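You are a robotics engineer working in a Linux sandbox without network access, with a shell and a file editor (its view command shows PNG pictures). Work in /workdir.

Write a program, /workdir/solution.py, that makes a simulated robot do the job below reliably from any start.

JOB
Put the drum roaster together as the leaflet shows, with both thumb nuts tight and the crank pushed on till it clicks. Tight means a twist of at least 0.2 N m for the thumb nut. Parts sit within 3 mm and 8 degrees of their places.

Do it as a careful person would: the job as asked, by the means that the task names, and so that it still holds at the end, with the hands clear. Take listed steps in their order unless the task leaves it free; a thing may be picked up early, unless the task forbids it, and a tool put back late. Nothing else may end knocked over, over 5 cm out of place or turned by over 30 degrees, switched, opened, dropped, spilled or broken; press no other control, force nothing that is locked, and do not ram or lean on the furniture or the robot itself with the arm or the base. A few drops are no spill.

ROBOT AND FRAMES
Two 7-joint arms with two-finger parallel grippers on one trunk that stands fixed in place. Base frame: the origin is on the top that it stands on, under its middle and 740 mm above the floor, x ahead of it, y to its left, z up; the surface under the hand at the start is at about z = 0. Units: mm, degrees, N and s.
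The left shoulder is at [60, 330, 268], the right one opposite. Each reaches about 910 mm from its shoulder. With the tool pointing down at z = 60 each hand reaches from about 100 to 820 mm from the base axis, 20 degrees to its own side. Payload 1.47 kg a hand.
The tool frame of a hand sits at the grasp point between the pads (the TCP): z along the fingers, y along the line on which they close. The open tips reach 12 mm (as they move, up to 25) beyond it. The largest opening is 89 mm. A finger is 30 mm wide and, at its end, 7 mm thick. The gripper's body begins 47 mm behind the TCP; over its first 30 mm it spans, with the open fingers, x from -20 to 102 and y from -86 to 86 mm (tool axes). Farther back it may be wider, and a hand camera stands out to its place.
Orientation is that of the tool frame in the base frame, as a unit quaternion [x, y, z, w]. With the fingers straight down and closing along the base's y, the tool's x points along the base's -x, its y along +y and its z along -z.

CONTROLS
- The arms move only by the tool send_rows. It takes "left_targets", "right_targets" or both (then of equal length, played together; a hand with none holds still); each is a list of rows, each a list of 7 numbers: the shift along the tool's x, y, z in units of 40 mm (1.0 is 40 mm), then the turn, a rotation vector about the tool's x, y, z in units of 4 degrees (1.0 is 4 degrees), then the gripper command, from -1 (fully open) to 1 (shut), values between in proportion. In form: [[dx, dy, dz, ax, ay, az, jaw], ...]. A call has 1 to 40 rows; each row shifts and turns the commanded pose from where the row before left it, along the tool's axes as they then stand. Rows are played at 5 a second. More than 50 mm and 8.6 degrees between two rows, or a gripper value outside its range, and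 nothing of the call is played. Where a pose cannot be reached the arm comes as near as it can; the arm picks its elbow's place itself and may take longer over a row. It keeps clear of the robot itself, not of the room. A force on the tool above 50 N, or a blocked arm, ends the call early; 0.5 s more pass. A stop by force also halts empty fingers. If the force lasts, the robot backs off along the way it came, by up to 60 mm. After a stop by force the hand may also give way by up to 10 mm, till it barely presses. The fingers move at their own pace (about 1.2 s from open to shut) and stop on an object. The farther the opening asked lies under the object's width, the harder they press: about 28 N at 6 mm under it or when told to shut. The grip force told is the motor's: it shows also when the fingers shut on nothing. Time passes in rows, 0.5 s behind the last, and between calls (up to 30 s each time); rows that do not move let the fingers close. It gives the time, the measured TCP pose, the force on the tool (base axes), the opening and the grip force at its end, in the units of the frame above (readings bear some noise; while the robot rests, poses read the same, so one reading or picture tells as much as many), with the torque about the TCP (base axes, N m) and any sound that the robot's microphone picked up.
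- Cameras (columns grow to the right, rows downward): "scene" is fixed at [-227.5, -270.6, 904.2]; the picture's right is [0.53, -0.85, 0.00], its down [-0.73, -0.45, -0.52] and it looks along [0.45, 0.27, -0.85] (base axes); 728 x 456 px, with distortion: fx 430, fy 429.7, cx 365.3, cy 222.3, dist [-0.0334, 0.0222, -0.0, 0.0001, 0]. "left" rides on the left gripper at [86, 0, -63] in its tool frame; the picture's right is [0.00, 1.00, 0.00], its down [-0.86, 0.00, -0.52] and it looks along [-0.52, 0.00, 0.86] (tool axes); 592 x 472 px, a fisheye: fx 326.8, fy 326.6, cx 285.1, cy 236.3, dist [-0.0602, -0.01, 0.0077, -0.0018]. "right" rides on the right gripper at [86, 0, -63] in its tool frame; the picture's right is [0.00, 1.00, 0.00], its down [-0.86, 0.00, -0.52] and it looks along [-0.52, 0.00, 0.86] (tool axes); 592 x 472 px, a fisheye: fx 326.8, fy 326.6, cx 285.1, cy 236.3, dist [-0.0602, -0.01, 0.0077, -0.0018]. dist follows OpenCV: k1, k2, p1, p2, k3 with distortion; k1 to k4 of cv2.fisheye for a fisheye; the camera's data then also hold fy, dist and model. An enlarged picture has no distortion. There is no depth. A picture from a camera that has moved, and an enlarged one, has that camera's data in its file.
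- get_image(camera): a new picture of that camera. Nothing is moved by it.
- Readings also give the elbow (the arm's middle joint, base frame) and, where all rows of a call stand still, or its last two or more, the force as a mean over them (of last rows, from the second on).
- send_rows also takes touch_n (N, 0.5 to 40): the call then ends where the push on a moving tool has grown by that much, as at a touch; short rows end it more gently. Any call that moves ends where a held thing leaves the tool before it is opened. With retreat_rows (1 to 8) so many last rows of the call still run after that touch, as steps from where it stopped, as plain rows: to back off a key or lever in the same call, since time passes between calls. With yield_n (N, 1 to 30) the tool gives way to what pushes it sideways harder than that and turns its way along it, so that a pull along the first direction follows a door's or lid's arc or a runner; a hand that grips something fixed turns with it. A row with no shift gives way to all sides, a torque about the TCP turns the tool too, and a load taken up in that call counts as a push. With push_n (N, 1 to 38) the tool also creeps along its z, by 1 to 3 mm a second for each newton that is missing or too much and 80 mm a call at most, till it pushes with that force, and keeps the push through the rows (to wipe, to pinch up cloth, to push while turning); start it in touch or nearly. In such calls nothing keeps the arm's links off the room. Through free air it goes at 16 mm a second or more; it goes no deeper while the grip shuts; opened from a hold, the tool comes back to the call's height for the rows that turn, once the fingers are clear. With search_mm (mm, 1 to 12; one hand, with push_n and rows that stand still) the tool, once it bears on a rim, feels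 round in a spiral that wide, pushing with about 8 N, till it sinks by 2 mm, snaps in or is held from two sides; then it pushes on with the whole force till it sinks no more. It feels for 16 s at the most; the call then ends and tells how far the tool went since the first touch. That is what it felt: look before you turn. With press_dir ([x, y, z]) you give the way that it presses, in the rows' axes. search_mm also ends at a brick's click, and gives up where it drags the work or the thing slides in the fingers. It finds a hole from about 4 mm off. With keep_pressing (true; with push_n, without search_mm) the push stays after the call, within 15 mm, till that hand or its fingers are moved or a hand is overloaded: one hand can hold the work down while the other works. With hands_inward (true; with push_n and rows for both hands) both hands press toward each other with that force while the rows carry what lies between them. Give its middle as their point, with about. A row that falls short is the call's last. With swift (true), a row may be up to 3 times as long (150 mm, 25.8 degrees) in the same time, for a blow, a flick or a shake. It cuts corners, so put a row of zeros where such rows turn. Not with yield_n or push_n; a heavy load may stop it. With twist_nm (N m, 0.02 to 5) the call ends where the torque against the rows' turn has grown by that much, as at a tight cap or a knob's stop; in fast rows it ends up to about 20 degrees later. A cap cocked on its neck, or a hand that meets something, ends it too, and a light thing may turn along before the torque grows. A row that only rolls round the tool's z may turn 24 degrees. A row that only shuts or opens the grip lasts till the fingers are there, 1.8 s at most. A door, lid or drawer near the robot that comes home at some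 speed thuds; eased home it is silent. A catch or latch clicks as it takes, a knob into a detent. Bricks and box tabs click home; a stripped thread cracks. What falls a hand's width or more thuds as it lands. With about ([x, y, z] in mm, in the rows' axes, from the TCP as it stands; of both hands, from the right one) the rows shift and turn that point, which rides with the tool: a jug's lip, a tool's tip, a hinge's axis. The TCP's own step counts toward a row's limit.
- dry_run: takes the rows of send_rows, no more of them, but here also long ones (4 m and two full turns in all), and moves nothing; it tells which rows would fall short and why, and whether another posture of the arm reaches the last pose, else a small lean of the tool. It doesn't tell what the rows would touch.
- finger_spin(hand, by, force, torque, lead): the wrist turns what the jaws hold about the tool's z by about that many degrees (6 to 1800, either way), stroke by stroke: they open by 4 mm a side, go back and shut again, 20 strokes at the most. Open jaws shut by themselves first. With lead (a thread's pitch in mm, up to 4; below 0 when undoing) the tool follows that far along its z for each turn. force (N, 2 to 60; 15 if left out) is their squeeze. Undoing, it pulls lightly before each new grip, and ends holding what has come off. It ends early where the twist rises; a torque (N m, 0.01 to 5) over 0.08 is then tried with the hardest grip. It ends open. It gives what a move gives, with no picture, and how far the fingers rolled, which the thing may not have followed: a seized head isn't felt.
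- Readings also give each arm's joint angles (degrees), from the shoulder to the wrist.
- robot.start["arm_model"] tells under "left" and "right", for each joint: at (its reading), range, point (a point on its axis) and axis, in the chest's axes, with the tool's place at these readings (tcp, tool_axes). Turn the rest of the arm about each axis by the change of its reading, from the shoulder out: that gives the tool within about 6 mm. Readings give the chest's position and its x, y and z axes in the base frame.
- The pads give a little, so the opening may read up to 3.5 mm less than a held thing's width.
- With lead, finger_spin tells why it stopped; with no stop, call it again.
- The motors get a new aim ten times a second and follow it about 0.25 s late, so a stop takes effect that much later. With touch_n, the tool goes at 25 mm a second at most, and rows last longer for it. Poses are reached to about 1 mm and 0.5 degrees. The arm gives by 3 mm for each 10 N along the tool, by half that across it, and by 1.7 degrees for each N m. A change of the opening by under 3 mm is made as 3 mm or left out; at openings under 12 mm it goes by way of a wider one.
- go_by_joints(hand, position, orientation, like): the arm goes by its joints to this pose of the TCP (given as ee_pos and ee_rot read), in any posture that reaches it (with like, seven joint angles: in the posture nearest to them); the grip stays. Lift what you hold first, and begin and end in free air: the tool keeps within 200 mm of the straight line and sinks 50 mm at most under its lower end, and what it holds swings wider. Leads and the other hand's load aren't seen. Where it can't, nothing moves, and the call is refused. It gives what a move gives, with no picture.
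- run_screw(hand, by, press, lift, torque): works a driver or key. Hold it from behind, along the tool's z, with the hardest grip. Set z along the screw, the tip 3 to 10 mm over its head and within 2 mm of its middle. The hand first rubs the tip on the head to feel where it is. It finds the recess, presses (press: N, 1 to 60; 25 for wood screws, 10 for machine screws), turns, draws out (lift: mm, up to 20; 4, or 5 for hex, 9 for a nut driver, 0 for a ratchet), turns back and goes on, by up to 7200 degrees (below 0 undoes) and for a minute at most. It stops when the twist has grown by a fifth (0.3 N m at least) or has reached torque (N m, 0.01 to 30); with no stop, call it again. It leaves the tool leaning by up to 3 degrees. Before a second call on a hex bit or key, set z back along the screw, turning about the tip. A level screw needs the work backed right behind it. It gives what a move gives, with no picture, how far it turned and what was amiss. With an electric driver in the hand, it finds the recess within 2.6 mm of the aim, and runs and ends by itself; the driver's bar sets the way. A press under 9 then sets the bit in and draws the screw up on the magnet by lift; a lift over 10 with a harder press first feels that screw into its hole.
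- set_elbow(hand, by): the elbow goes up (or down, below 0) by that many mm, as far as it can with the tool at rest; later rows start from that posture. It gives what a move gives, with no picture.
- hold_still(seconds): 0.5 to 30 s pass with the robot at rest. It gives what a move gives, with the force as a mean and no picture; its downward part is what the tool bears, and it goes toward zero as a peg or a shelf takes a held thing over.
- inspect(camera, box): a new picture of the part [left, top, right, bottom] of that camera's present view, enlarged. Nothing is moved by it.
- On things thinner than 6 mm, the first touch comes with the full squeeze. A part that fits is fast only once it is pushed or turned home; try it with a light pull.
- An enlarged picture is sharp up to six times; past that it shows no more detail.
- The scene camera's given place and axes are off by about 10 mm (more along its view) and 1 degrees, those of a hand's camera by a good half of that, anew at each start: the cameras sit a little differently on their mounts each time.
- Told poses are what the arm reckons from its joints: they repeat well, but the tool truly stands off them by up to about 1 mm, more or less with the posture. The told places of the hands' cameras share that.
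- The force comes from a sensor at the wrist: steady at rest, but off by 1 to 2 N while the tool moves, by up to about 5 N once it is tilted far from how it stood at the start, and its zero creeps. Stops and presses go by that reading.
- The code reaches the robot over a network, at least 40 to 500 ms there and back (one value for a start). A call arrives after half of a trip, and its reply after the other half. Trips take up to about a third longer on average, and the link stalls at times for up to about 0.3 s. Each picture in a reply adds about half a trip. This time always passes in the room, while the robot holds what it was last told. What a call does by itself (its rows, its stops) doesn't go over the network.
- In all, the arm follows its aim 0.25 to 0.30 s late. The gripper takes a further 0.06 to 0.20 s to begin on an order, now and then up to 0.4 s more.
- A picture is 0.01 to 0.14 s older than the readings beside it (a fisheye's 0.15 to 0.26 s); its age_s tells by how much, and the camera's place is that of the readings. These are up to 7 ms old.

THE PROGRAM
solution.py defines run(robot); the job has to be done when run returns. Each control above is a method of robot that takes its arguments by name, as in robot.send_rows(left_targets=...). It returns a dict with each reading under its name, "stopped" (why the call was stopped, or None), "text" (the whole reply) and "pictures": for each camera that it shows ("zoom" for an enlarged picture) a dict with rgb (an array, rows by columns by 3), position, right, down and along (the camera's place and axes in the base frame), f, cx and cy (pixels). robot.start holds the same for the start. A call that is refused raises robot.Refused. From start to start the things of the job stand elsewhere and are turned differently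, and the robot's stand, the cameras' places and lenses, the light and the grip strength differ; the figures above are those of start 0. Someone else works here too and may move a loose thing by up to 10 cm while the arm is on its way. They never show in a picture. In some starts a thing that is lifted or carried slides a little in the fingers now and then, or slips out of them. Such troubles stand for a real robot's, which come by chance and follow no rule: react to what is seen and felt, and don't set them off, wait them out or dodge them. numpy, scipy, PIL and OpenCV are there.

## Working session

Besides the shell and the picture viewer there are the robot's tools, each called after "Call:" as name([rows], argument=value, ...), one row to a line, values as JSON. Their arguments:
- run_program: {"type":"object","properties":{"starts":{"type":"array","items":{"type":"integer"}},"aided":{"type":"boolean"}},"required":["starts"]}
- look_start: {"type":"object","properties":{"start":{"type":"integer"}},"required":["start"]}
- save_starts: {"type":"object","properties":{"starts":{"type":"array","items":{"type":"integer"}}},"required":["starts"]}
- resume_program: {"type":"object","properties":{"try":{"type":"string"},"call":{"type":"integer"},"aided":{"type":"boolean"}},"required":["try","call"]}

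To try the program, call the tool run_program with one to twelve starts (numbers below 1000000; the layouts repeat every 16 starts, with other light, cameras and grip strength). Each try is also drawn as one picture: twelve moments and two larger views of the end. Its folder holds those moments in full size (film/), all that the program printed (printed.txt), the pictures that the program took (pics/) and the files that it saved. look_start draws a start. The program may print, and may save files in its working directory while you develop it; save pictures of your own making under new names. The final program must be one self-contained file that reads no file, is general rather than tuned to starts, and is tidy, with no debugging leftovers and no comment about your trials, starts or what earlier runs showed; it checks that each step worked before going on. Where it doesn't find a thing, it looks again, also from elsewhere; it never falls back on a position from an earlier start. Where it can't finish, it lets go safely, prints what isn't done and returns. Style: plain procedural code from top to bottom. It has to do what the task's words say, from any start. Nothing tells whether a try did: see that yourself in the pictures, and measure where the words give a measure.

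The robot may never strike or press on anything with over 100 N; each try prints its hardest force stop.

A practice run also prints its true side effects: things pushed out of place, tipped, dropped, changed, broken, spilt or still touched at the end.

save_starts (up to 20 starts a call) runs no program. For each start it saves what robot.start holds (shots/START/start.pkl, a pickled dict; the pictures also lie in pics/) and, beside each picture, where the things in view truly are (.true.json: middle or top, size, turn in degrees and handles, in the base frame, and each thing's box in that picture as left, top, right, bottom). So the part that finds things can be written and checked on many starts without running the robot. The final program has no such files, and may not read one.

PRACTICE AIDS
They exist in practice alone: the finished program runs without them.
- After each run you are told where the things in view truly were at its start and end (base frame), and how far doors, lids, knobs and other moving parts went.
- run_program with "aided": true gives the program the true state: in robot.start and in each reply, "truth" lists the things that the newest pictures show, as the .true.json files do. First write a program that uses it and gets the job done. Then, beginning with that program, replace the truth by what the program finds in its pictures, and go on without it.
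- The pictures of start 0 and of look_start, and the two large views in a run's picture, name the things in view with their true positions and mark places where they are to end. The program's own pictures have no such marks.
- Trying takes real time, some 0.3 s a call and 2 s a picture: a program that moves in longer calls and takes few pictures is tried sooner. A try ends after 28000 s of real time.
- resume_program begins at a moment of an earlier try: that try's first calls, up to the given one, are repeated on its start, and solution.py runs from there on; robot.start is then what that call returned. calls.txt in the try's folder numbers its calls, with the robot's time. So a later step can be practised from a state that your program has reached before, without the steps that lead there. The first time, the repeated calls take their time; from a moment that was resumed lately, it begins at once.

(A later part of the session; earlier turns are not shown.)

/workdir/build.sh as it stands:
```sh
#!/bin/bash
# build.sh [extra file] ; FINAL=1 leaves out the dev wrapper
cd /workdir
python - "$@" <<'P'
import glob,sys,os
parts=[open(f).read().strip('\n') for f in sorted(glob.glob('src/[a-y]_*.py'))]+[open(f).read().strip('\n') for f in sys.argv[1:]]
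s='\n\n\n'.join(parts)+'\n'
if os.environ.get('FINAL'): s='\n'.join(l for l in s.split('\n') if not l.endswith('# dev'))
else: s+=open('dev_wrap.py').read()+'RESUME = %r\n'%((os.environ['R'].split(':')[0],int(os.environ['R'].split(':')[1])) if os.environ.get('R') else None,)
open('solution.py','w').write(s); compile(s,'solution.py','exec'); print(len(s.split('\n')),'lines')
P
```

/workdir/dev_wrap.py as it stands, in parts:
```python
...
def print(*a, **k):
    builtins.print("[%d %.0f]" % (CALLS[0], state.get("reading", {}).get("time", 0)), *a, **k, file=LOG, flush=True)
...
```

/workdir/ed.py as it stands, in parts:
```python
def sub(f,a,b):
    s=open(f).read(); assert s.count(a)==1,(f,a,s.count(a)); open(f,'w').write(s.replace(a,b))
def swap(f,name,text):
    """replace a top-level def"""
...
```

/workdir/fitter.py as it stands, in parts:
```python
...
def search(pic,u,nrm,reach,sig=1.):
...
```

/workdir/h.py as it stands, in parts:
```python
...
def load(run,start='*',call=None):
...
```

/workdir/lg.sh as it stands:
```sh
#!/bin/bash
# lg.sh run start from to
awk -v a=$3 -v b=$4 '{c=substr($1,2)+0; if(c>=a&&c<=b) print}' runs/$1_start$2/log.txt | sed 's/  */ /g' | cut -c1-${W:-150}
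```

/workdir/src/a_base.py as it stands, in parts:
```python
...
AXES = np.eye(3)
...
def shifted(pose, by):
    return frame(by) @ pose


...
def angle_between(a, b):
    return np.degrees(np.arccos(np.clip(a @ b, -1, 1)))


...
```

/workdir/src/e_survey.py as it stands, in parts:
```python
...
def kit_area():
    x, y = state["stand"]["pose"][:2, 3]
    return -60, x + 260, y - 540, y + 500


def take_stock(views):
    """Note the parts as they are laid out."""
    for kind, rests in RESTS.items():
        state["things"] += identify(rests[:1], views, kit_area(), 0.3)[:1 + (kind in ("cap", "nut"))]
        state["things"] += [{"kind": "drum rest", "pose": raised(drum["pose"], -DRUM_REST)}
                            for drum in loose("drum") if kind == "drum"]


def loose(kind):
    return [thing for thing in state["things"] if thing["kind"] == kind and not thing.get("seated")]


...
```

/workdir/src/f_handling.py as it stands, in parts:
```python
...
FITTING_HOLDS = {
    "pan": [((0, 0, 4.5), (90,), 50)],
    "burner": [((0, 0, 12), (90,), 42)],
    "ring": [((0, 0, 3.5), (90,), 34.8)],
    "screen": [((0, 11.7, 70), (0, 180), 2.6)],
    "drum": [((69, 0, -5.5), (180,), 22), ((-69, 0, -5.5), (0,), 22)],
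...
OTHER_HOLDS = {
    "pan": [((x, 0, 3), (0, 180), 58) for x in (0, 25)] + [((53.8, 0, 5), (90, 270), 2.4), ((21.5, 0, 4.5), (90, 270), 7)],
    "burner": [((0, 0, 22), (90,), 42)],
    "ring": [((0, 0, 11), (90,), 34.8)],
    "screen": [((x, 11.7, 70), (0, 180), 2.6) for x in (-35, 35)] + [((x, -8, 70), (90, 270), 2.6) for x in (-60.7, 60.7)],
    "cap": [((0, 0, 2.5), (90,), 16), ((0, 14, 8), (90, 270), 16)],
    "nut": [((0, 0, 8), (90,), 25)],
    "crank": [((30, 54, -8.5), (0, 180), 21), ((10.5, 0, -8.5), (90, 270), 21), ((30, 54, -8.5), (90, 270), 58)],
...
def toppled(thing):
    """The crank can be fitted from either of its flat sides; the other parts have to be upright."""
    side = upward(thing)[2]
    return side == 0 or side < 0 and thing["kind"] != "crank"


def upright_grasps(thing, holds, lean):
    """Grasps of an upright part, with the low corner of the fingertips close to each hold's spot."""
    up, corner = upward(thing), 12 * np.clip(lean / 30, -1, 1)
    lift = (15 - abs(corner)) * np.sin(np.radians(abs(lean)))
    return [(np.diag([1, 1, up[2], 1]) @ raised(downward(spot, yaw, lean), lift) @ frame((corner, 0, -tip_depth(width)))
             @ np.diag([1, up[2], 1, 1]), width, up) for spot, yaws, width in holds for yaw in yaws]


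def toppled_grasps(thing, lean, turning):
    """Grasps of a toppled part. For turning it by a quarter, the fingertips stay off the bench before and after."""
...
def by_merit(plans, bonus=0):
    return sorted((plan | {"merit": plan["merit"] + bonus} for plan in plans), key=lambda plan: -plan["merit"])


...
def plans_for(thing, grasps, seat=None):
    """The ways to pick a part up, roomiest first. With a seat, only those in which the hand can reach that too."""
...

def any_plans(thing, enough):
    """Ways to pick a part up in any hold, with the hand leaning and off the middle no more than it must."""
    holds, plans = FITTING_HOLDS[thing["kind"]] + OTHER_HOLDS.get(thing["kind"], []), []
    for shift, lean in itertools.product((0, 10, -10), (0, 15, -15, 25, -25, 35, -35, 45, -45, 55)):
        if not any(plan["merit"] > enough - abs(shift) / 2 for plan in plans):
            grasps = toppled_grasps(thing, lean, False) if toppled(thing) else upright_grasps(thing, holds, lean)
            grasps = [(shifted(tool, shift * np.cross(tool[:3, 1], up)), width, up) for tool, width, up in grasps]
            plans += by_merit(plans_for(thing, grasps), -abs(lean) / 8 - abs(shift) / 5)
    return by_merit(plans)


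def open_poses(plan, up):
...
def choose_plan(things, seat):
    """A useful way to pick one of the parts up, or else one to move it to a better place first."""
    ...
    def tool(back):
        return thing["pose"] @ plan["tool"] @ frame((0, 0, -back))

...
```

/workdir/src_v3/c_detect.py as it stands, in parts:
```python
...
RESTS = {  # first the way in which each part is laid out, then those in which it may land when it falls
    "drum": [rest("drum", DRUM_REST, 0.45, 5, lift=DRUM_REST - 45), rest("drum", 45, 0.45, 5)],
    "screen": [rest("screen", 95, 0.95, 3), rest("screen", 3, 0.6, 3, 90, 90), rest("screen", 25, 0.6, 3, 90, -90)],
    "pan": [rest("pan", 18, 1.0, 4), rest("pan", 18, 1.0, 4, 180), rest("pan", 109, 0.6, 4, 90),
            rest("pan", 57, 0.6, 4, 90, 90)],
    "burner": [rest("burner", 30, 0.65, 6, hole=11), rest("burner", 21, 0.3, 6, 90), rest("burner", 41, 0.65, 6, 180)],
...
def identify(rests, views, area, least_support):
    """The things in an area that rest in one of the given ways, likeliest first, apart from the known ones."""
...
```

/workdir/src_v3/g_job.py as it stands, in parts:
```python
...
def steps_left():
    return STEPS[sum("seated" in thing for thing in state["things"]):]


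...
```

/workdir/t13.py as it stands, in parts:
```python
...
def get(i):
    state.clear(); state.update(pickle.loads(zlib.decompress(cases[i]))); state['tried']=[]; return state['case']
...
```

View /workdir/runs/031_start57/film.png

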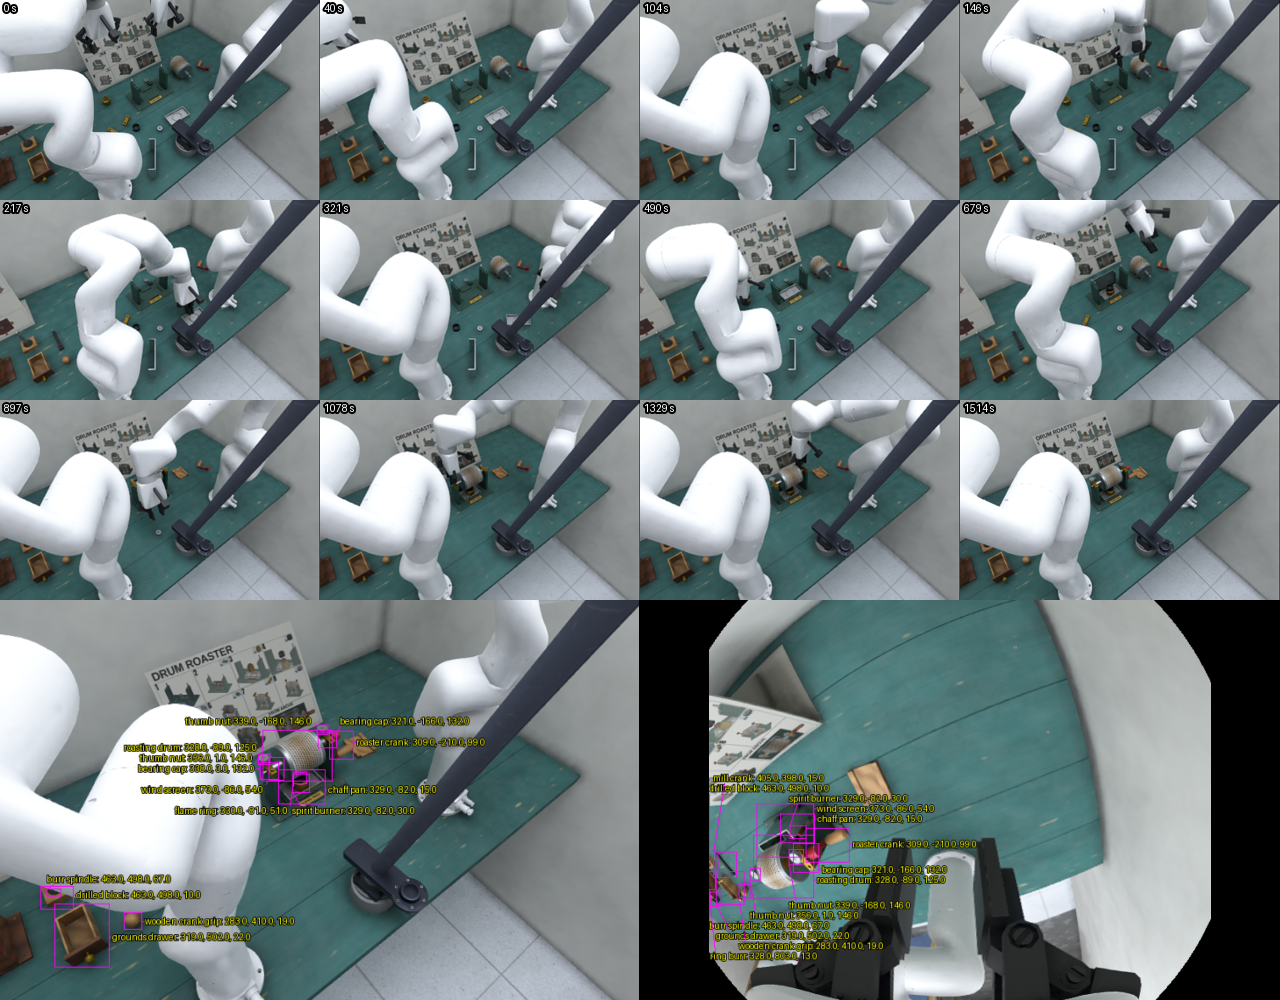

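```bash
cd /workdir && W=200 ./lg.sh 031 53 374 392; echo; W=200 ./lg.sh 031 57 468 484; echo;  W=200 ./lg.sh 031 57 545 558
```

```text
[374 844] . send r 7 [342.3, 72.4, 226.6] F [0.1, -0.5, -0.6] T [0.09, 0.03, -0.01] w 41.2 
[375 844] inspect nut [-0.13 0.46 0.88 0.44 -0.1 -0. ] 0.85
[375 844] SNAP
[375 844] PLAN nut left 25 8 (array([158. , 95.23, 0. ]), array([0., 0., 1.])) None
[376 850] . go_b r 0 [342.5, 72.5, 270.4] F [-0.1, -0.1, -0.5] T [0.04, 0.02, -0.01] w 41.2 [ 37 3 19 106 0 71 106] [ 37 3 19 106 0 71 105]
[377 853] . go_b r 0 [426.7, -428.7, 398.5] F [0.2, -0.1, -0.4] T [0.05, 0.04, -0.01] w 41.2 [-14 -17 -1 107 0 91 0] [-15 -17 0 107 0 91 0]
[378 854] . send r 2 [426.9, -428.3, 398.3] F [0.2, -0.1, -0.5] T [0.04, 0.04, -0.01] w 41.2 
[379 856] . send l 3 [328.2, 598.6, 397.8] F [0.2, -0.5, 0.1] T [0.06, 0.04, 0.0] w 37.0 
[380 858] . go_b l 0 [348.3, 221.3, 248.4] F [0.4, -0.5, -0.1] T [0.06, 0.07, 0.0] w 36.3 [ 18 -27 -1 138 4 76 13] [ 18 -27 -1 138 4 76 13]
[381 861] . go_b l 0 [66.5, 138.5, 102.8] F [0.0, -0.6, 0.3] T [0.07, 0.01, -0.01] w 36.3 [ 80 -37 1 169 9 61 25] [ 80 -37 0 169 9 61 25]
[382 862] . send l 2 [66.8, 138.3, 102.9] F [0.0, -0.7, 0.3] T [0.09, 0.02, 0.0] w 36.3 
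[383 862] sight nut [ 0.54 -0.47 0.53 0.05 -0. 0. ] 0.75
[384 866] . send l 10 {'touch_n': 6} [60.1, 148.0, 60.3] F [-0.1, -1.0, 0.4] T [0.11, -0.01, -0.02] w 36.3 
[385 866] sight nut [ 0.14 -0.34 0.25 0.01 -0.01 0. ] 0.72
[386 868] . send l 6 {'touch_n': 6} [56.0, 152.6, 35.5] F [0.1, -0.9, 0.6] T [0.1, 0.02, -0.01] w 36.3 
[387 870] TRUTH thumb nut [39.0, 148.0, 9.0] 52.0 23
[387 870] . send l 3 [55.8, 153.0, 35.4] F [0.2, -0.7, 1.0] T [0.1, 0.01, -0.01] w 0.0 stopped in row 1 (left hand): the held thing left the tool; the commanded pose is now the measured one
[387 870] Trouble: the nut was not grasped properly.
[387 870] SNAP
[388 872] . send l 5 [55.8, 152.9, 35.6] F [0.4, -1.0, 1.1] T [0.1, 0.01, -0.01] w 0.0 
[389 874] TRUTH thumb nut [30.0, 144.0, 7.0] 49.0 0
[389 874] . send l 3 [55.8, 152.9, 35.5] F [0.2, -0.9, 0.7] T [0.1, 0.02, -0.01] w 4.0 
[390 876] . send l 5 [62.9, 145.1, 74.1] F [0.0, -0.7, 0.6] T [0.06, 0.01, -0.01] w 4.0 
[391 877] . send l 5 [70.1, 136.9, 112.9] F [-0.1, -0.8, 0.5] T [0.09, 0.0, -0.02] w 4.0 
[392 879] . send l 5 [76.8, 129.4, 151.0] F [0.4, -0.8, 0.4] T [0.11, 0.06, -0.01] w 4.0 

[468 821] . send r 7 [320.7, -164.5, 220.1] F [0.5, 0.2, 0.0] T [-0.03, 0.09, 0.0] w 58.9 
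[469 821] inspect cap [-0.39 0.27 -0.29 -0.33 0.73 0.32] 0.82
[469 821] SNAP
[469 821] PLAN nut right 25 10 (array([158. , 25.19, 0. ]), array([0., 0., 1.])) None
[470 834] . send r 3 [320.7, -164.5, 219.9] F [0.6, 0.2, 0.0] T [-0.04, 0.11, 0.0] w 36.7 
[471 835] . go_b r 0 [320.4, -164.2, 270.2] F [0.1, 0.0, -0.3] T [-0.02, 0.04, 0.0] w 36.7 [ 33 -32 0 139 -1 74 129] [ 32 -32 1 139 0 74 128]
[472 838] . go_b r 0 [156.7, 32.2, 270.4] F [0.1, -0.2, -0.1] T [0.02, 0.04, 0.0] w 36.7 [ 64 -14 3 124 13 78 53] [ 69 -14 -1 124 13 78 54]
[473 839] . go_b r 0 [157.5, 31.8, 103.9] F [0.5, 0.0, 0.3] T [-0.01, 0.06, 0.01] w 36.7 [ 63 -1 5 140 17 51 46] [ 69 -1 0 140 17 50 47]
[474 840] . send r 2 [157.2, 31.9, 103.5] F [0.0, 0.0, -0.1] T [-0.01, 0.03, 0.0] w 36.5 
[475 840] sight nut [-0.67 1.08 0.53 0.04 0.02 -0. ] 0.77
[476 843] . send r 11 {'touch_n': 6} [143.6, 28.7, 61.1] F [0.4, -0.2, 0.1] T [0.01, 0.08, -0.01] w 36.7 
[477 843] sight nut [-0. -0.35 0.54 0.04 0.04 -0. ] 0.82
[478 845] . send r 6 {'touch_n': 6} [138.2, 27.4, 35.9] F [0.4, -0.1, -0.2] T [0.0, 0.08, 0.0] w 36.7 
[479 846] TRUTH thumb nut [130.0, 40.0, 9.0] -14.0 31
[479 846] . send r 3 [137.9, 27.1, 35.5] F [0.2, -0.3, -0.1] T [0.03, 0.06, -0.01] w 0.0 stopped in row 2 (right hand): the held thing left the tool; the commanded pose is now the measured one
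[479 846] Trouble: the nut was not grasped properly.
[479 846] SNAP
[480 848] . send r 5 [138.0, 27.1, 35.6] F [0.4, -0.2, 0.1] T [0.01, 0.03, 0.0] w 0.0 
[481 850] TRUTH thumb nut [129.0, 44.0, 9.0] -14.0 31
[481 850] . send r 3 [138.0, 27.1, 35.6] F [0.1, -0.3, 0.0] T [0.02, 0.04, 0.0] w 4.1 
[482 851] TRUTH thumb nut [127.0, 48.0, 7.0] -18.0 0
[482 851] . send r 5 [147.6, 28.5, 74.2] F [-0.1, -0.1, -0.5] T [0.0, 0.02, 0.0] w 4.1 
[483 853] . send r 5 [158.6, 30.7, 112.3] F [0.1, -0.1, -0.4] T [0.0, 0.05, -0.01] w 4.1 
[484 854] . send r 5 [168.5, 32.7, 151.4] F [0.4, -0.2, -0.6] T [0.01, 0.09, -0.01] w 4.1 

[545 1128] inspect nut [-0.26 -1.12 0.4 0.36 0.66 -0. ] 0.8
[545 1128] SNAP
[545 1128] PLAN nut right 25 -11 (array([470. , 1.56, 0. ]), array([0., 0., 1.])) None
[546 1146] . send r 3 [354.3, 0.8, 227.8] F [0.5, 0.4, -0.2] T [-0.06, 0.1, 0.01] w 37.3 
[547 1148] . go_b r 0 [432.5, -170.5, 270.7] F [1.8, 0.0, 0.2] T [-0.02, 0.25, 0.16] w 37.3 [ 8 -9 -3 124 34 78 64] [ 9 -9 -3 124 34 78 64]
[548 1150] . go_b r 0 [433.4, -170.0, 95.1] F [1.9, -0.3, 0.2] T [0.0, 0.24, 0.15] w 37.3 [ 9 7 -2 135 44 55 46] [ 8 7 0 136 43 55 47]
[549 1151] . send r 2 [433.2, -170.0, 95.0] F [1.8, -0.2, 0.2] T [0.0, 0.24, 0.16] w 37.3 
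[550 1151] sight nut [-1.52 0.68 0.22 0.03 0.04 -0. ] 0.83
[551 1154] . send r 11 {'touch_n': 6} [421.5, -145.7, 57.6] F [2.2, -0.1, 0.1] T [0.01, 0.28, 0.19] w 37.3 
[552 1154] sight nut [ 0.05 -0.56 0.03 0.03 0.05 -0. ] 0.81
[553 1156] . send r 6 {'touch_n': 6} [417.6, -132.5, 37.2] F [3.2, 0.2, 1.5] T [-0.01, 0.25, 0.15] w 37.3 
[554 1157] TRUTH thumb nut [424.0, -109.0, 8.0] 125.0 12
[554 1157] . send r 3 [416.8, -132.7, 36.9] F [1.8, -0.3, 0.1] T [0.02, 0.24, 0.14] w 0.0 stopped in row 3 (right hand): the held thing left the tool; the commanded pose is now the measured one
[554 1157] Trouble: the nut was not grasped properly.
[554 1157] SNAP
[555 1159] TRUTH thumb nut [424.0, -111.0, 7.0] 124.0 0
[555 1159] . send r 5 [416.9, -132.9, 36.9] F [1.7, -0.2, 0.1] T [0.01, 0.24, 0.15] w 0.0 
[556 1160] . send r 3 [416.9, -132.9, 36.9] F [1.9, -0.2, 0.0] T [0.01, 0.25, 0.15] w 4.1 
[557 1162] . send r 5 [424.5, -154.5, 69.6] F [1.6, -0.4, -0.1] T [0.06, 0.23, 0.13] w 4.1 
[558 1163] . send r 5 [433.0, -176.2, 102.2] F [1.6, 0.0, -0.2] T [0.02, 0.23, 0.14] w 4.1 
```

```bash
cd /workdir && W=200 ./lg.sh 031 57 107 122; echo; W=200 ./lg.sh 031 57 149 170; grep -n "drum" runs/031_start57/log.txt | head -20 | cut -c1-150
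```

```text
[107 172] examine pan [ 76. -132. 9.] [0. 0. 1.] 0 282
[107 172] SNAP
[107 172] PLAN pan left 7 8 (array([ 134. , -117.35, 0. ]), array([0., 0., 1.])) None
[108 192] . go_b r 0 [309.2, -223.6, 298.9] F [0.7, 0.0, 0.1] T [-0.01, 0.11, 0.02] w 88.8 [ 15 -42 -1 142 10 81 -46] [ 15 -43 0 142 10 81 -46]
[109 194] . go_b r 0 [389.7, -518.8, 397.4] F [0.2, -0.1, 0.1] T [0.02, 0.03, 0.01] w 88.8 [-31 -18 1 107 0 90 0] [-30 -17 0 107 0 91 0]
[110 196] . send r 2 [388.9, -519.8, 397.2] F [0.4, 0.1, -0.1] T [0.0, 0.06, 0.01] w 88.8 
[111 198] . send l 3 [328.3, 598.3, 397.4] F [0.0, -0.1, 0.4] T [0.02, 0.0, 0.0] w 19.2 
[112 201] . go_b l 0 [329.6, 229.8, 339.4] F [0.1, 0.0, 0.4] T [0.0, 0.02, 0.0] w 19.2 [ 20 -37 0 131 0 86 20] [ 20 -37 0 131 0 86 20]
[113 205] . go_b l 0 [108.5, -117.9, 96.9] F [-0.2, 0.3, 1.8] T [-0.06, -0.14, 0.05] w 19.2 [ 72 15 3 122 26 58 -133] [ 74 15 0 122 27 58 -133]
[114 206] . send l 2 [108.5, -117.7, 96.9] F [-0.1, 0.8, 1.4] T [-0.1, -0.11, 0.07] w 19.2 
[115 206] sight pan [ 1.31 -1.25 0. -0.04 -0.01 0.33] 0.8
[116 209] . send l 10 {'touch_n': 6} [90.8, -113.6, 55.5] F [-0.2, 0.6, 1.6] T [-0.09, -0.12, 0.07] w 19.2 
[117 209] sight pan [ 0.04 -0.08 -0.06 0.08 -0.04 0.05] 0.78
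[118 211] . send l 6 {'touch_n': 6} [80.5, -111.9, 33.8] F [-0.2, 0.7, 1.6] T [-0.1, -0.12, 0.06] w 19.2 
[119 212] . send l 3 [80.4, -111.9, 33.7] F [-0.3, 0.7, 1.5] T [-0.12, -0.11, 0.05] w 2.7 
[119 212] Trouble: the pan was not grasped properly.
[119 212] SNAP
[120 214] . send l 5 [80.4, -111.9, 33.7] F [-0.3, 0.6, 1.5] T [-0.1, -0.12, 0.05] w 2.7 
[121 215] . send l 3 [80.4, -111.9, 33.6] F [-0.2, 0.7, 1.4] T [-0.09, -0.12, 0.06] w 8.1 
[122 217] . send l 5 [96.9, -114.6, 69.6] F [-0.4, 0.5, 1.3] T [-0.07, -0.14, 0.05] w 8.1 

[149 266] examine pan [ 75. -134. 9.] [0. 0. 1.] 0 332
[149 266] SNAP
[149 266] PLAN pan right 7 8 (array([158. , -93.35, 0. ]), array([0., 0., 1.])) None
[150 287] . send r 3 [86.5, -139.6, 157.2] F [1.0, 0.1, -0.2] T [-0.02, 0.16, 0.04] w 19.2 
[151 288] . go_b r 0 [59.3, -111.2, 99.9] F [0.1, 0.0, 0.1] T [0.0, 0.01, 0.01] w 19.2 [101 -37 2 172 -16 52 -58] [102 -37 0 172 -17 53 -57]
[152 289] . send r 2 [59.6, -111.4, 99.9] F [0.1, 0.2, 0.1] T [-0.02, 0.02, 0.0] w 19.2 
[153 289] sight pan [ 0.24 0.06 -0.2 -0.3 -0.02 -0.06] 0.67
[154 292] . send r 10 {'touch_n': 6} [70.0, -113.9, 57.0] F [0.2, 0.3, 0.4] T [-0.04, 0.03, -0.01] w 19.2 
[155 292] sight pan [-0.07 -0.01 0.21 -0.11 -0.02 -0.05] 0.62
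[156 294] . send r 7 {'touch_n': 6} [76.3, -114.1, 32.0] F [0.1, 0.2, 0.3] T [-0.03, 0.01, 0.0] w 19.2 
[157 296] TRUTH chaff pan [68.0, -136.0, 9.0] 67.0 0
[157 296] . send r 3 [76.3, -114.1, 32.1] F [0.3, 0.3, 0.7] T [-0.04, 0.02, 0.01] w 4.1 
[158 298] held chaff pan [ 15.8 -23.5 22.1 11. ] [ 63. -136. 15.]
[158 298] . send r 4 [76.3, -114.2, 40.3] F [0.2, 0.1, -0.5] T [-0.06, 0.0, 0.0] w 3.2 
[159 300] . send r 7 [58.2, -111.0, 99.4] F [0.2, 0.1, -0.7] T [0.0, 0.02, 0.0] w 2.7 
[160 300] grip pan [-12.68 -4.51 -0.22 0.22 -0.66 -21.26] 0.42
[160 300] Trouble: the pan has slid too far in the fingers.
[160 300] SNAP
[161 302] TRUTH chaff pan [43.0, -131.0, 71.0] 51.0 18
[161 302] . send r 5 [58.3, -111.0, 99.3] F [0.2, 0.2, -0.7] T [-0.02, 0.02, -0.01] w 2.7 
[162 303] TRUTH chaff pan [17.0, -127.0, 45.0] 55.0 18
[162 303] . go_b r 0 [21.4, -105.3, 77.0] F [0.2, 0.0, -0.7] T [0.02, 0.02, 0.02] w 2.7 [120 -10 3 158 -29 62 -26] [123 -10 0 158 -30 62 -26]
[163 304] . send r 2 [21.9, -105.6, 77.0] F [0.3, 0.0, -0.7] T [0.03, 0.03, 0.02] w 2.7 
[164 304] grip pan [ 3.61 6.85 -0.17 -0.31 0.77 -0.03] 0.27
[165 309] TRUTH chaff pan [48.0, -134.0, 9.0] 47.0 0
[165 309] . send r 15 {'touch_n': 6} [55.3, -112.3, 34.0] F [0.6, -0.5, 1.6] T [-0.04, 0.05, 0.0] w 2.7 stopped in row 14 (right hand): touch
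[166 310] . send r 3 [54.2, -111.7, 33.9] F [0.1, 0.2, 0.2] T [-0.02, 0.03, -0.02] w 8.1 
[167 312] . send r 7 [13.8, -104.1, 89.8] F [0.1, 0.1, 0.2] T [0.0, 0.03, -0.01] w 8.1 
[168 312] sight pan [ 3.88 -4.9 0.01 0.01 0.02 -0.62] 0.1
[168 312] Trouble: the pan is not where it was.
[169 314] . send r 3 [13.9, -104.2, 89.6] F [0.1, 0.0, 0.2] T [0.01, 0.03, 0.0] w 12.7 
[170 316] . send r 5 [-9.7, -100.4, 122.3] F [0.1, 0.3, 0.1] T [-0.03, 0.02, -0.01] w 12.7 
54:[64 68]     drum 0 [ 334.5 -311.6   51.8   -0.3    0.   167.5] 0.63 0.29
55:[64 68]     drum 0 [141.8 -74.9  52.    0.   -0.   75.7] 0.48 0.07
476:[374 669]     drum 0 [23.6 -3.2 51.9 -0.   0.  73.9] 0.52 0.07
477:[374 669]     drum 0 [  66.8 -298.    51.9    0.    -0.     2.7] 0.51 0.13
478:[374 669]     drum 0 [22.  -3.  45.  -0.   0.  73.5] 0.52 0.07
479:[374 669]     drum 0 [  62.1 -299.9   45.     0.     0.    -4.2] 0.51 0.12
480:[374 669]     drum 0 [ 295.8 -102.8   44.9   -0.     0.   102.4] 0.46 0.13
488:[383 686]     drum 0 [ 335.7 -311.2   52.    -0.1    0.   167.2] 0.76 0.4
489:[383 686]     drum 0 [323.5 -98.8  52.    0.   -0.   85.8] 0.59 0.13
490:[383 686]     drum 0 [  95.5 -312.2   52.1    0.    -0.   105.9] 0.48 0.09
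491:[383 686]     drum 0 [ 22.7 -14.1  52.1   0.   -0.   61.6] 0.47 0.1
492:[383 686]     drum 0 [ 337.2 -314.7   45.5   -0.    -0.   166.2] 0.72 0.32
493:[383 686]     drum 0 [325.4 -97.7  45.1   0.   -0.   86.2] 0.6 0.14
494:[383 686]     drum 0 [  88.6 -313.4   45.     0.    -0.   106.1] 0.49 0.08
495:[383 686]     drum 0 [10.1 -5.9 45.   0.  -0.  59.5] 0.46 0.11
504:[393 709] examine drum [ 327. -311.   52.] [0. 0. 1.] 0 108
505:[393 709] PLAN drum right 22 14 False None
510:[398 722]   sight drum [ 0.46  0.13  0.13  0.    0.25 -0.28] 0.64
512:[400 725]   sight drum [ 0.05  0.37  0.09  0.    0.04 -0.09] 0.64
516:[404 732] TRUTH roasting drum [343.0, -314.0, 60.0] -103.0 90
```

```bash
cd /workdir && cat > t16.py <<'E'
import re,glob,collections,sys
import numpy as np
rows=collections.defaultdict(list)
for f in sorted(glob.glob('runs/0[23]*_start*/log.txt')):
    L=open(f).read().split('\n')
    for i,l in enumerate(L):
        m=re.search(r'PLAN (\w+) (\w+) ([\d.]+) (-?\d+) (False|\()',l)
        if not m: continue
        pos=[];res=None;w=None
        for k in range(i+1,min(i+60,len(L))):
            if 'Trouble' in L[k]: res=L[k].split('Trouble: ')[1][:200]; break
            if re.search(r'\] +grip ',L[k]) and 'Trouble' not in L[k+1]: res='ok'; break
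            p=re.search(r"send \w \d+ \{'touch_n': 6\} \[([^\]]*)\]",L[k])
            if p: pos.append(np.array(eval(p[1])))
        if len(pos)<2: continue
        d=pos[0]-pos[1]; lean=np.degrees(np.arctan2(np.hypot(*d[:2]),d[2]))
        r='ok' if res=='ok' or 'free way' in res else 'SLIP' if 'left the tool' in res else res[:40]
        rows[(m[1],float(m[3]),int(round(lean/10+.001)*10) if lean>7 else 0,int(round(pos[1][2]/2)*2))].append((r,f[5:8]+'/'+f.split('start')[1].split('/')[0]+l.split()[0]))
for k in sorted(rows):
    v=rows[k]; bad=[x for x in v if x[0]!='ok']
    print(k,'ok',len(v)-len(bad),*[ '%s %s;'%x for x in bad])
E
python t16.py | cut -c1-210
```

```text
('burner', 42.0, 0, 36) ok 11 SLIP 030/49[91; SLIP 030/50[90; SLIP 031/55[119;
('burner', 42.0, 0, 38) ok 1
('burner', 42.0, 20, 50) ok 1
('burner', 42.0, 30, 34) ok 1
('burner', 42.0, 30, 40) ok 1
('burner', 42.0, 60, 32) ok 1
('cap', 16.0, 0, 28) ok 1
('cap', 16.0, 0, 32) ok 1
('cap', 16.0, 0, 34) ok 3
('cap', 16.0, 10, 36) ok 1
('cap', 16.0, 20, 38) ok 1
('cap', 16.0, 30, 38) ok 1
('cap', 54.0, 0, 24) ok 21
('cap', 54.0, 0, 26) ok 1
('cap', 54.0, 20, 30) ok 1
('cap', 54.0, 30, 28) ok 2
('crank', 21.0, 0, 26) ok 1
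('crank', 21.0, 20, 30) ok 2
('crank', 21.0, 20, 32) ok 1
('crank', 21.0, 30, 30) ok 1
('crank', 21.0, 30, 32) ok 1
('crank', 22.0, 0, 28) ok 10 SLIP 029/46[690;
('crank', 22.0, 0, 30) ok 1
('crank', 22.0, 10, 28) ok 1
('crank', 22.0, 20, 30) ok 1
('crank', 58.0, 0, 24) ok 1
('crank', 58.0, 10, 26) ok 1
('crank', 58.0, 20, 28) ok 1
('drum', 22.0, 0, 70) ok 3
('drum', 22.0, 0, 72) ok 8
('drum', 22.0, 10, 70) ok 1
('nut', 25.0, 0, 28) ok 14
('nut', 25.0, 0, 30) ok 8
('nut', 25.0, 10, 36) ok 2 the nut was not grasped properly. 031/53[375; the nut was not grasped properly. 031/57[469;
('nut', 25.0, 20, 36) ok 2
('nut', 25.0, 20, 38) ok 2
('nut', 25.0, 30, 32) ok 1
('nut', 25.0, 30, 36) ok 1
('nut', 25.0, 30, 38) ok 1 the nut was not grasped properly. 031/57[545;
('pan', 2.4, 0, 30) ok 1
('pan', 2.4, 20, 34) ok 1
('pan', 7.0, 10, 32) ok 0 the pan has slid too far in the fingers. 031/57[149;
('pan', 7.0, 30, 34) ok 0 the pan was not grasped properly. 031/57[107;
('pan', 50.0, 0, 26) ok 5
('pan', 50.0, 0, 28) ok 6 SLIP 031/55[64;
('pan', 58.0, 10, 26) ok 1
('pan', 58.0, 30, 28) ok 1
('pan', 58.0, 30, 96) ok 1
('pan', 58.0, 40, 34) ok 1
('ring', 18.0, 50, 28) ok 0 SLIP 030/49[337;
('ring', 34.8, 0, 28) ok 11
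('ring', 34.8, 0, 30) ok 1
('ring', 34.8, 0, 34) ok 3
('ring', 34.8, 10, 38) ok 1
('ring', 34.8, 20, 38) ok 1
('ring', 34.8, 20, 40) ok 1
('ring', 34.8, 30, 32) ok 2
('ring', 34.8, 30, 40) ok 2
('screen', 2.6, 0, 94) ok 7
('screen', 2.6, 0, 96) ok 6
('screen', 2.6, 20, 98) ok 1
```

```bash
cd /workdir && cat t13.py mkcases.py
```

```text
exec(open('h.py').read())
import zlib
cases=pickle.load(open('cases.pkl','rb'))
def get(i):
    state.clear(); state.update(pickle.loads(zlib.decompress(cases[i]))); state['tried']=[]; return state['case']
if len(sys.argv)>1:
  for i in eval(sys.argv[1]):
    th=get(i); t=time.time(); S=state['stand']['pose']; things=state['things']
    near=[(o['kind'],round(distances(solids_of(o),points_of(th)).min())) for o in things if o is not th and distances(solids_of(o),points_of(th)).min()<25]
    try: p=choose_plan([th],steps_left()[0][1]); res='OK %s %d %s'%(p['hand'][0],p['merit'],'seat' if 'seat' in p else 'drag %s'%p['slide'].round() if 'slide' in p else p['thing']['kind'] if p['thing'] is not th else 'move')
    except Trouble: res='FAIL'
    print(i,res,th['kind'],upward(th).astype(int),'S',transform(inverse(S),middle_of(th)).round().astype(int),'W',middle_of(th)[:2].round().astype(int),near,'trunk',round(distances(TRUNK['solids'],points_of(th)).min()),'%.0fs'%(time.time()-t),flush=True)
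# random resting places of fallen parts, in states taken from real runs
exec(open('h.py').read())
rng=np.random.default_rng(1); cases=[]
for r,s in [(22,6),(22,32),(22,33),(22,34),(22,35),(25,39),(25,43),(25,44),(25,47)]:
    d=pickle.load(open(f'runs/{r:03d}_start{s}/pics.pkl','rb')); seen=set()
    for c in sorted(d['snaps']):
        state.clear(); state.update(pickle.loads(d['snaps'][c])); state.setdefault('tried',[]); state['tried']=[]
        n=len(steps_left())
        if n==0 or n in seen or state['plan']: continue
        seen.add(n); kind,seat=steps_left()[0][:2]
        if not loose(kind): continue
        th=loose(kind)[0]; others=[o for o in state['things'] if o is not th]
        solids=[x for o in others for x in solids_of(o)]+TRUNK['solids']+state['walls']; pts=np.concatenate([points_of(o) for o in others])
        S=state['stand']['pose']; home=th['pose']
        def hit(p): 
            return distances(solids,points_of(th|{'pose':p})).min()<0 or distances(solids_at(SHAPES[kind],p),pts).min()<0
        for k in range(3):
            while True:
                rs=RESTS[kind][kind=='drum':]; w=np.array([0.15 if (l['tilt']==90 and (kind in('pan','crank') or kind=='cap' and l['spin'])) else 1 for l in rs]); ly=rs[rng.choice(len(rs),p=w/w.sum())]
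                u=rng.random(); p=(home[:3,3]*(1-u)+(S@seat)[:3,3]*u+rng.normal(0,35,3)-middle_of(ly))*(1,1,0)
                pose=frame(p+middle_of(ly),rz=rng.uniform(0,360))@shifted(ly['pose'],-middle_of(ly))
                if hit(raised(pose,.2)):
                    pose=raised(pose,6.1); l=transform(inverse(S),middle_of(th|{'pose':pose}))
                    if abs(l[0])>108 or not -58<l[1]<70: continue
                if not hit(raised(pose,.2)): break
            a=rng.uniform(0,6.3); v=2*np.array([np.cos(a),np.sin(a),0])
            for i in range(int(rng.exponential(40 if kind in('nut','ring','cap','burner') else 15))*(grounded(kind,pose)[2,3]>pose[2,3]-1)):
                if hit(raised(shifted(pose,v),.2)): break
                pose=shifted(pose,v)
            th['pose']=pose; state['case']=th; st={k:v for k,v in state.items()}
            import zlib; cases.append(zlib.compress(pickle.dumps(st),1))
        th['pose']=home
pickle.dump(cases,open('cases.pkl','wb')); print(len(cases))
```

```bash
cd /workdir && cat > /tmp/e.py <<'E'
import sys; sys.path.insert(0,'/workdir')
from ed import *
D,E_,F='src/d_arms.py','src/e_survey.py','src/f_handling.py'
sub(F,', ((21.5, 0, 4.5), (90, 270), 7)]',']')
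sub(F,'"nut": [((0, 0, 8), (90,), 25)]','"nut": [((0, 0, 6), (90,), 25)]')
swap(F,'any_plans','''
def any_plans(thing, enough):
    """Ways to pick a part up in any hold, with the hand leaning and off the middle no more than it must."""
    choices, plans = [None] if toppled(thing) else [FITTING_HOLDS[thing["kind"]], OTHER_HOLDS[thing["kind"]]], []
    for shift, lean, holds in itertools.product((0, 10, -10), (0, 15, -15, 25, -25, 35, -35, 45, -45, 55), choices):
        if not any(plan["merit"] > enough - abs(shift) / 2 for plan in plans):
            grasps = toppled_grasps(thing, lean, False) if toppled(thing) else upright_grasps(thing, holds, lean)
            grasps = [(shifted(tool, shift * np.cross(tool[:3, 1], up)), width, up) for tool, width, up in grasps]
            plans += by_merit(plans_for(thing, grasps), -abs(lean) / 8 - abs(shift) / 5 - choices.index(holds))
    return by_merit(plans)
''')
sub(F,'''    "cap": [((0, 0, 2.5), (90,), 16),''','''    "drum": [],
    "cap": [((0, 0, 2.5), (90,), 16),''')
sub(E_,'''identify(rests[:1], views, kit_area(), 0.3)[:1 + (kind in ("cap", "nut"))]''','''found[:2 if kind in ("cap", "nut") else 1]''')
sub(E_,'''    for kind, rests in RESTS.items():
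''','''    for kind, rests in RESTS.items():
        found = identify(rests[:1], views, kit_area(), 0.22 if kind == "drum" else 0.3)
''')
E
python /tmp/e.py && cat > /tmp/k.py <<'E'
import sys; sys.argv=sys.argv[:1]
exec(open('t13.py').read())
for k in ('pan','nut'): print([i for i in range(len(cases)) if get(i)['kind']==k and not toppled(get(i))])
E
python /tmp/k.py > /tmp/l; (python t13.py "$(sed -n 1p /tmp/l)" > /tmp/a &  python t13.py "$(sed -n 2p /tmp/l)" > /tmp/b; wait); cat /tmp/a /tmp/b | cut -c1-150
cat > t15.py <<'E'
exec(open('h.py').read())
for r,s,c in [(31,57,107),(31,57,203),(31,57,469),(31,57,545),(31,53,375)]:
    load(r,s,c); k,seat=steps_left()[0][:2]; t=time.time()
    p=choose_plan(loose(k),seat); T=p['origin']@p['tool']; print(k,p['hand'],p.get('width'),round(p['merit']),T[:3,3],round(angle_between(-T[:3,2],AXES[2])),'%.0fs'%(time.time()-t))
E
python t15.py
```

```text
0 OK l 12 seat pan [0 0 1] S [ -40 -118    3] W [250 -36] [('stand', 1)] trunk 112 1s
60 OK l 1 seat pan [0 0 1] S [-117 -213    2] W [148 -34] [('burner', 23)] trunk 62 0s
61 OK l 14 seat pan [0 0 1] S [-126 -196    2] W [165 -26] [('burner', 23)] trunk 67 0s
120 OK l 14 seat pan [0 0 1] S [  22 -123    2] W [203 -72] [('stand', 8), ('nut', 17)] trunk 68 1s
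152 OK l 14 seat pan [0 0 1] S [ -38 -131    2] W [ 225 -121] [] trunk 108 1s
181 OK l 12 seat pan [0 0 1] S [  15 -123    3] W [ 253 -114] [('stand', 3), ('nut', 9)] trunk 113 1s
182 OK l 10 move pan [0 0 1] S [ 134 -210    3] W [ 180 -243] [] trunk 28 5s
212 OK r 14 seat pan [0 0 1] S [-162 -146    3] W [226 114] [('ring', 16)] trunk 92 0s
241 OK r 13 seat pan [0 0 1] S [ -44 -118    2] W [204  74] [('stand', 11), ('nut', 3)] trunk 79 1s
21 OK l 13 seat nut [0 0 1] S [  25 -134    1] W [ 238 -103] [] trunk 146 6s
22 OK l 13 seat nut [0 0 1] S [  92 -193    1] W [ 183 -173] [] trunk 123 2s
23 OK l -3 move nut [0 0 1] S [-47 -48   7] W [319 -26] [('stand', 0), ('pan', 8), ('burner', 18)] trunk 227 14s
25 OK r 0 move nut [0 0 1] S [149 -17   1] W [ 362 -220] [('drum rest', 0)] trunk 245 13s
54 OK r 3 move nut [0 0 1] S [ 12 -92   1] W [256  -5] [('stand', 22), ('burner', 25)] trunk 164 17s
56 OK r 14 seat nut [0 0 1] S [-121 -200    1] W [162 138] [] trunk 99 1s
83 OK l 3 move nut [0 0 1] S [-41 -91   1] W [ 263 -120] [('stand', 21)] trunk 171 16s
86 OK l 3 move nut [0 0 1] S [-46 -82   0] W [ 273 -115] [('stand', 12)] trunk 181 12s
116 OK l 0 move nut [0 0 1] S [-78 -71   1] W [282 -28] [('stand', 0)] trunk 190 19s
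143 OK l 1 move nut [0 0 1] S [ -18 -104    1] W [225 -34] [('nut', 1)] trunk 133 24s
144 OK r 3 move nut [0 0 1] S [-124 -276    1] W [61 84] [] trunk 45 2s
171 OK r 9 seat nut [0 0 1] S [-142   68    1] W [435 -41] [('stand', 22)] trunk 343 1s
174 OK r 6 move nut [0 0 1] S [148 -84   1] W [ 251 -313] [] trunk 115 8s
176 OK r 12 seat nut [0 0 1] S [   2 -435    1] W [ -81 -127] [] trunk 88 0s
202 OK r -3 move nut [0 0 1] S [-104  -38    7] W [324  14] [('stand', 0)] trunk 232 21s
233 OK l 13 seat nut [0 0 1] S [-256  -34    1] W [339 207] [] trunk 227 1s
235 OK r 4 seat nut [0 0 1] S [-292 -124    1] W [249 244] [] trunk 130 0s
261 OK l -1 move nut [0 0 1] S [-72 166   1] W [485 128] [('leaflet', 1)] trunk 390 12s
pan left 50 6 [  77.23 -134.56   31.6 ] 35 2s
pan right 2.4 7 [   9.76 -172.85   33.94] 25 2s
nut right 25 10 [138.9   28.5   31.25] 15 18s
nut right 25 -11 [ 421.21 -138.83   32.51] 25 21s
nut left 25 8 [ 55.16 152.47  30.85] 15 4s
```

```bash
cd /workdir && ./build.sh
```

```text
2052 lines
```

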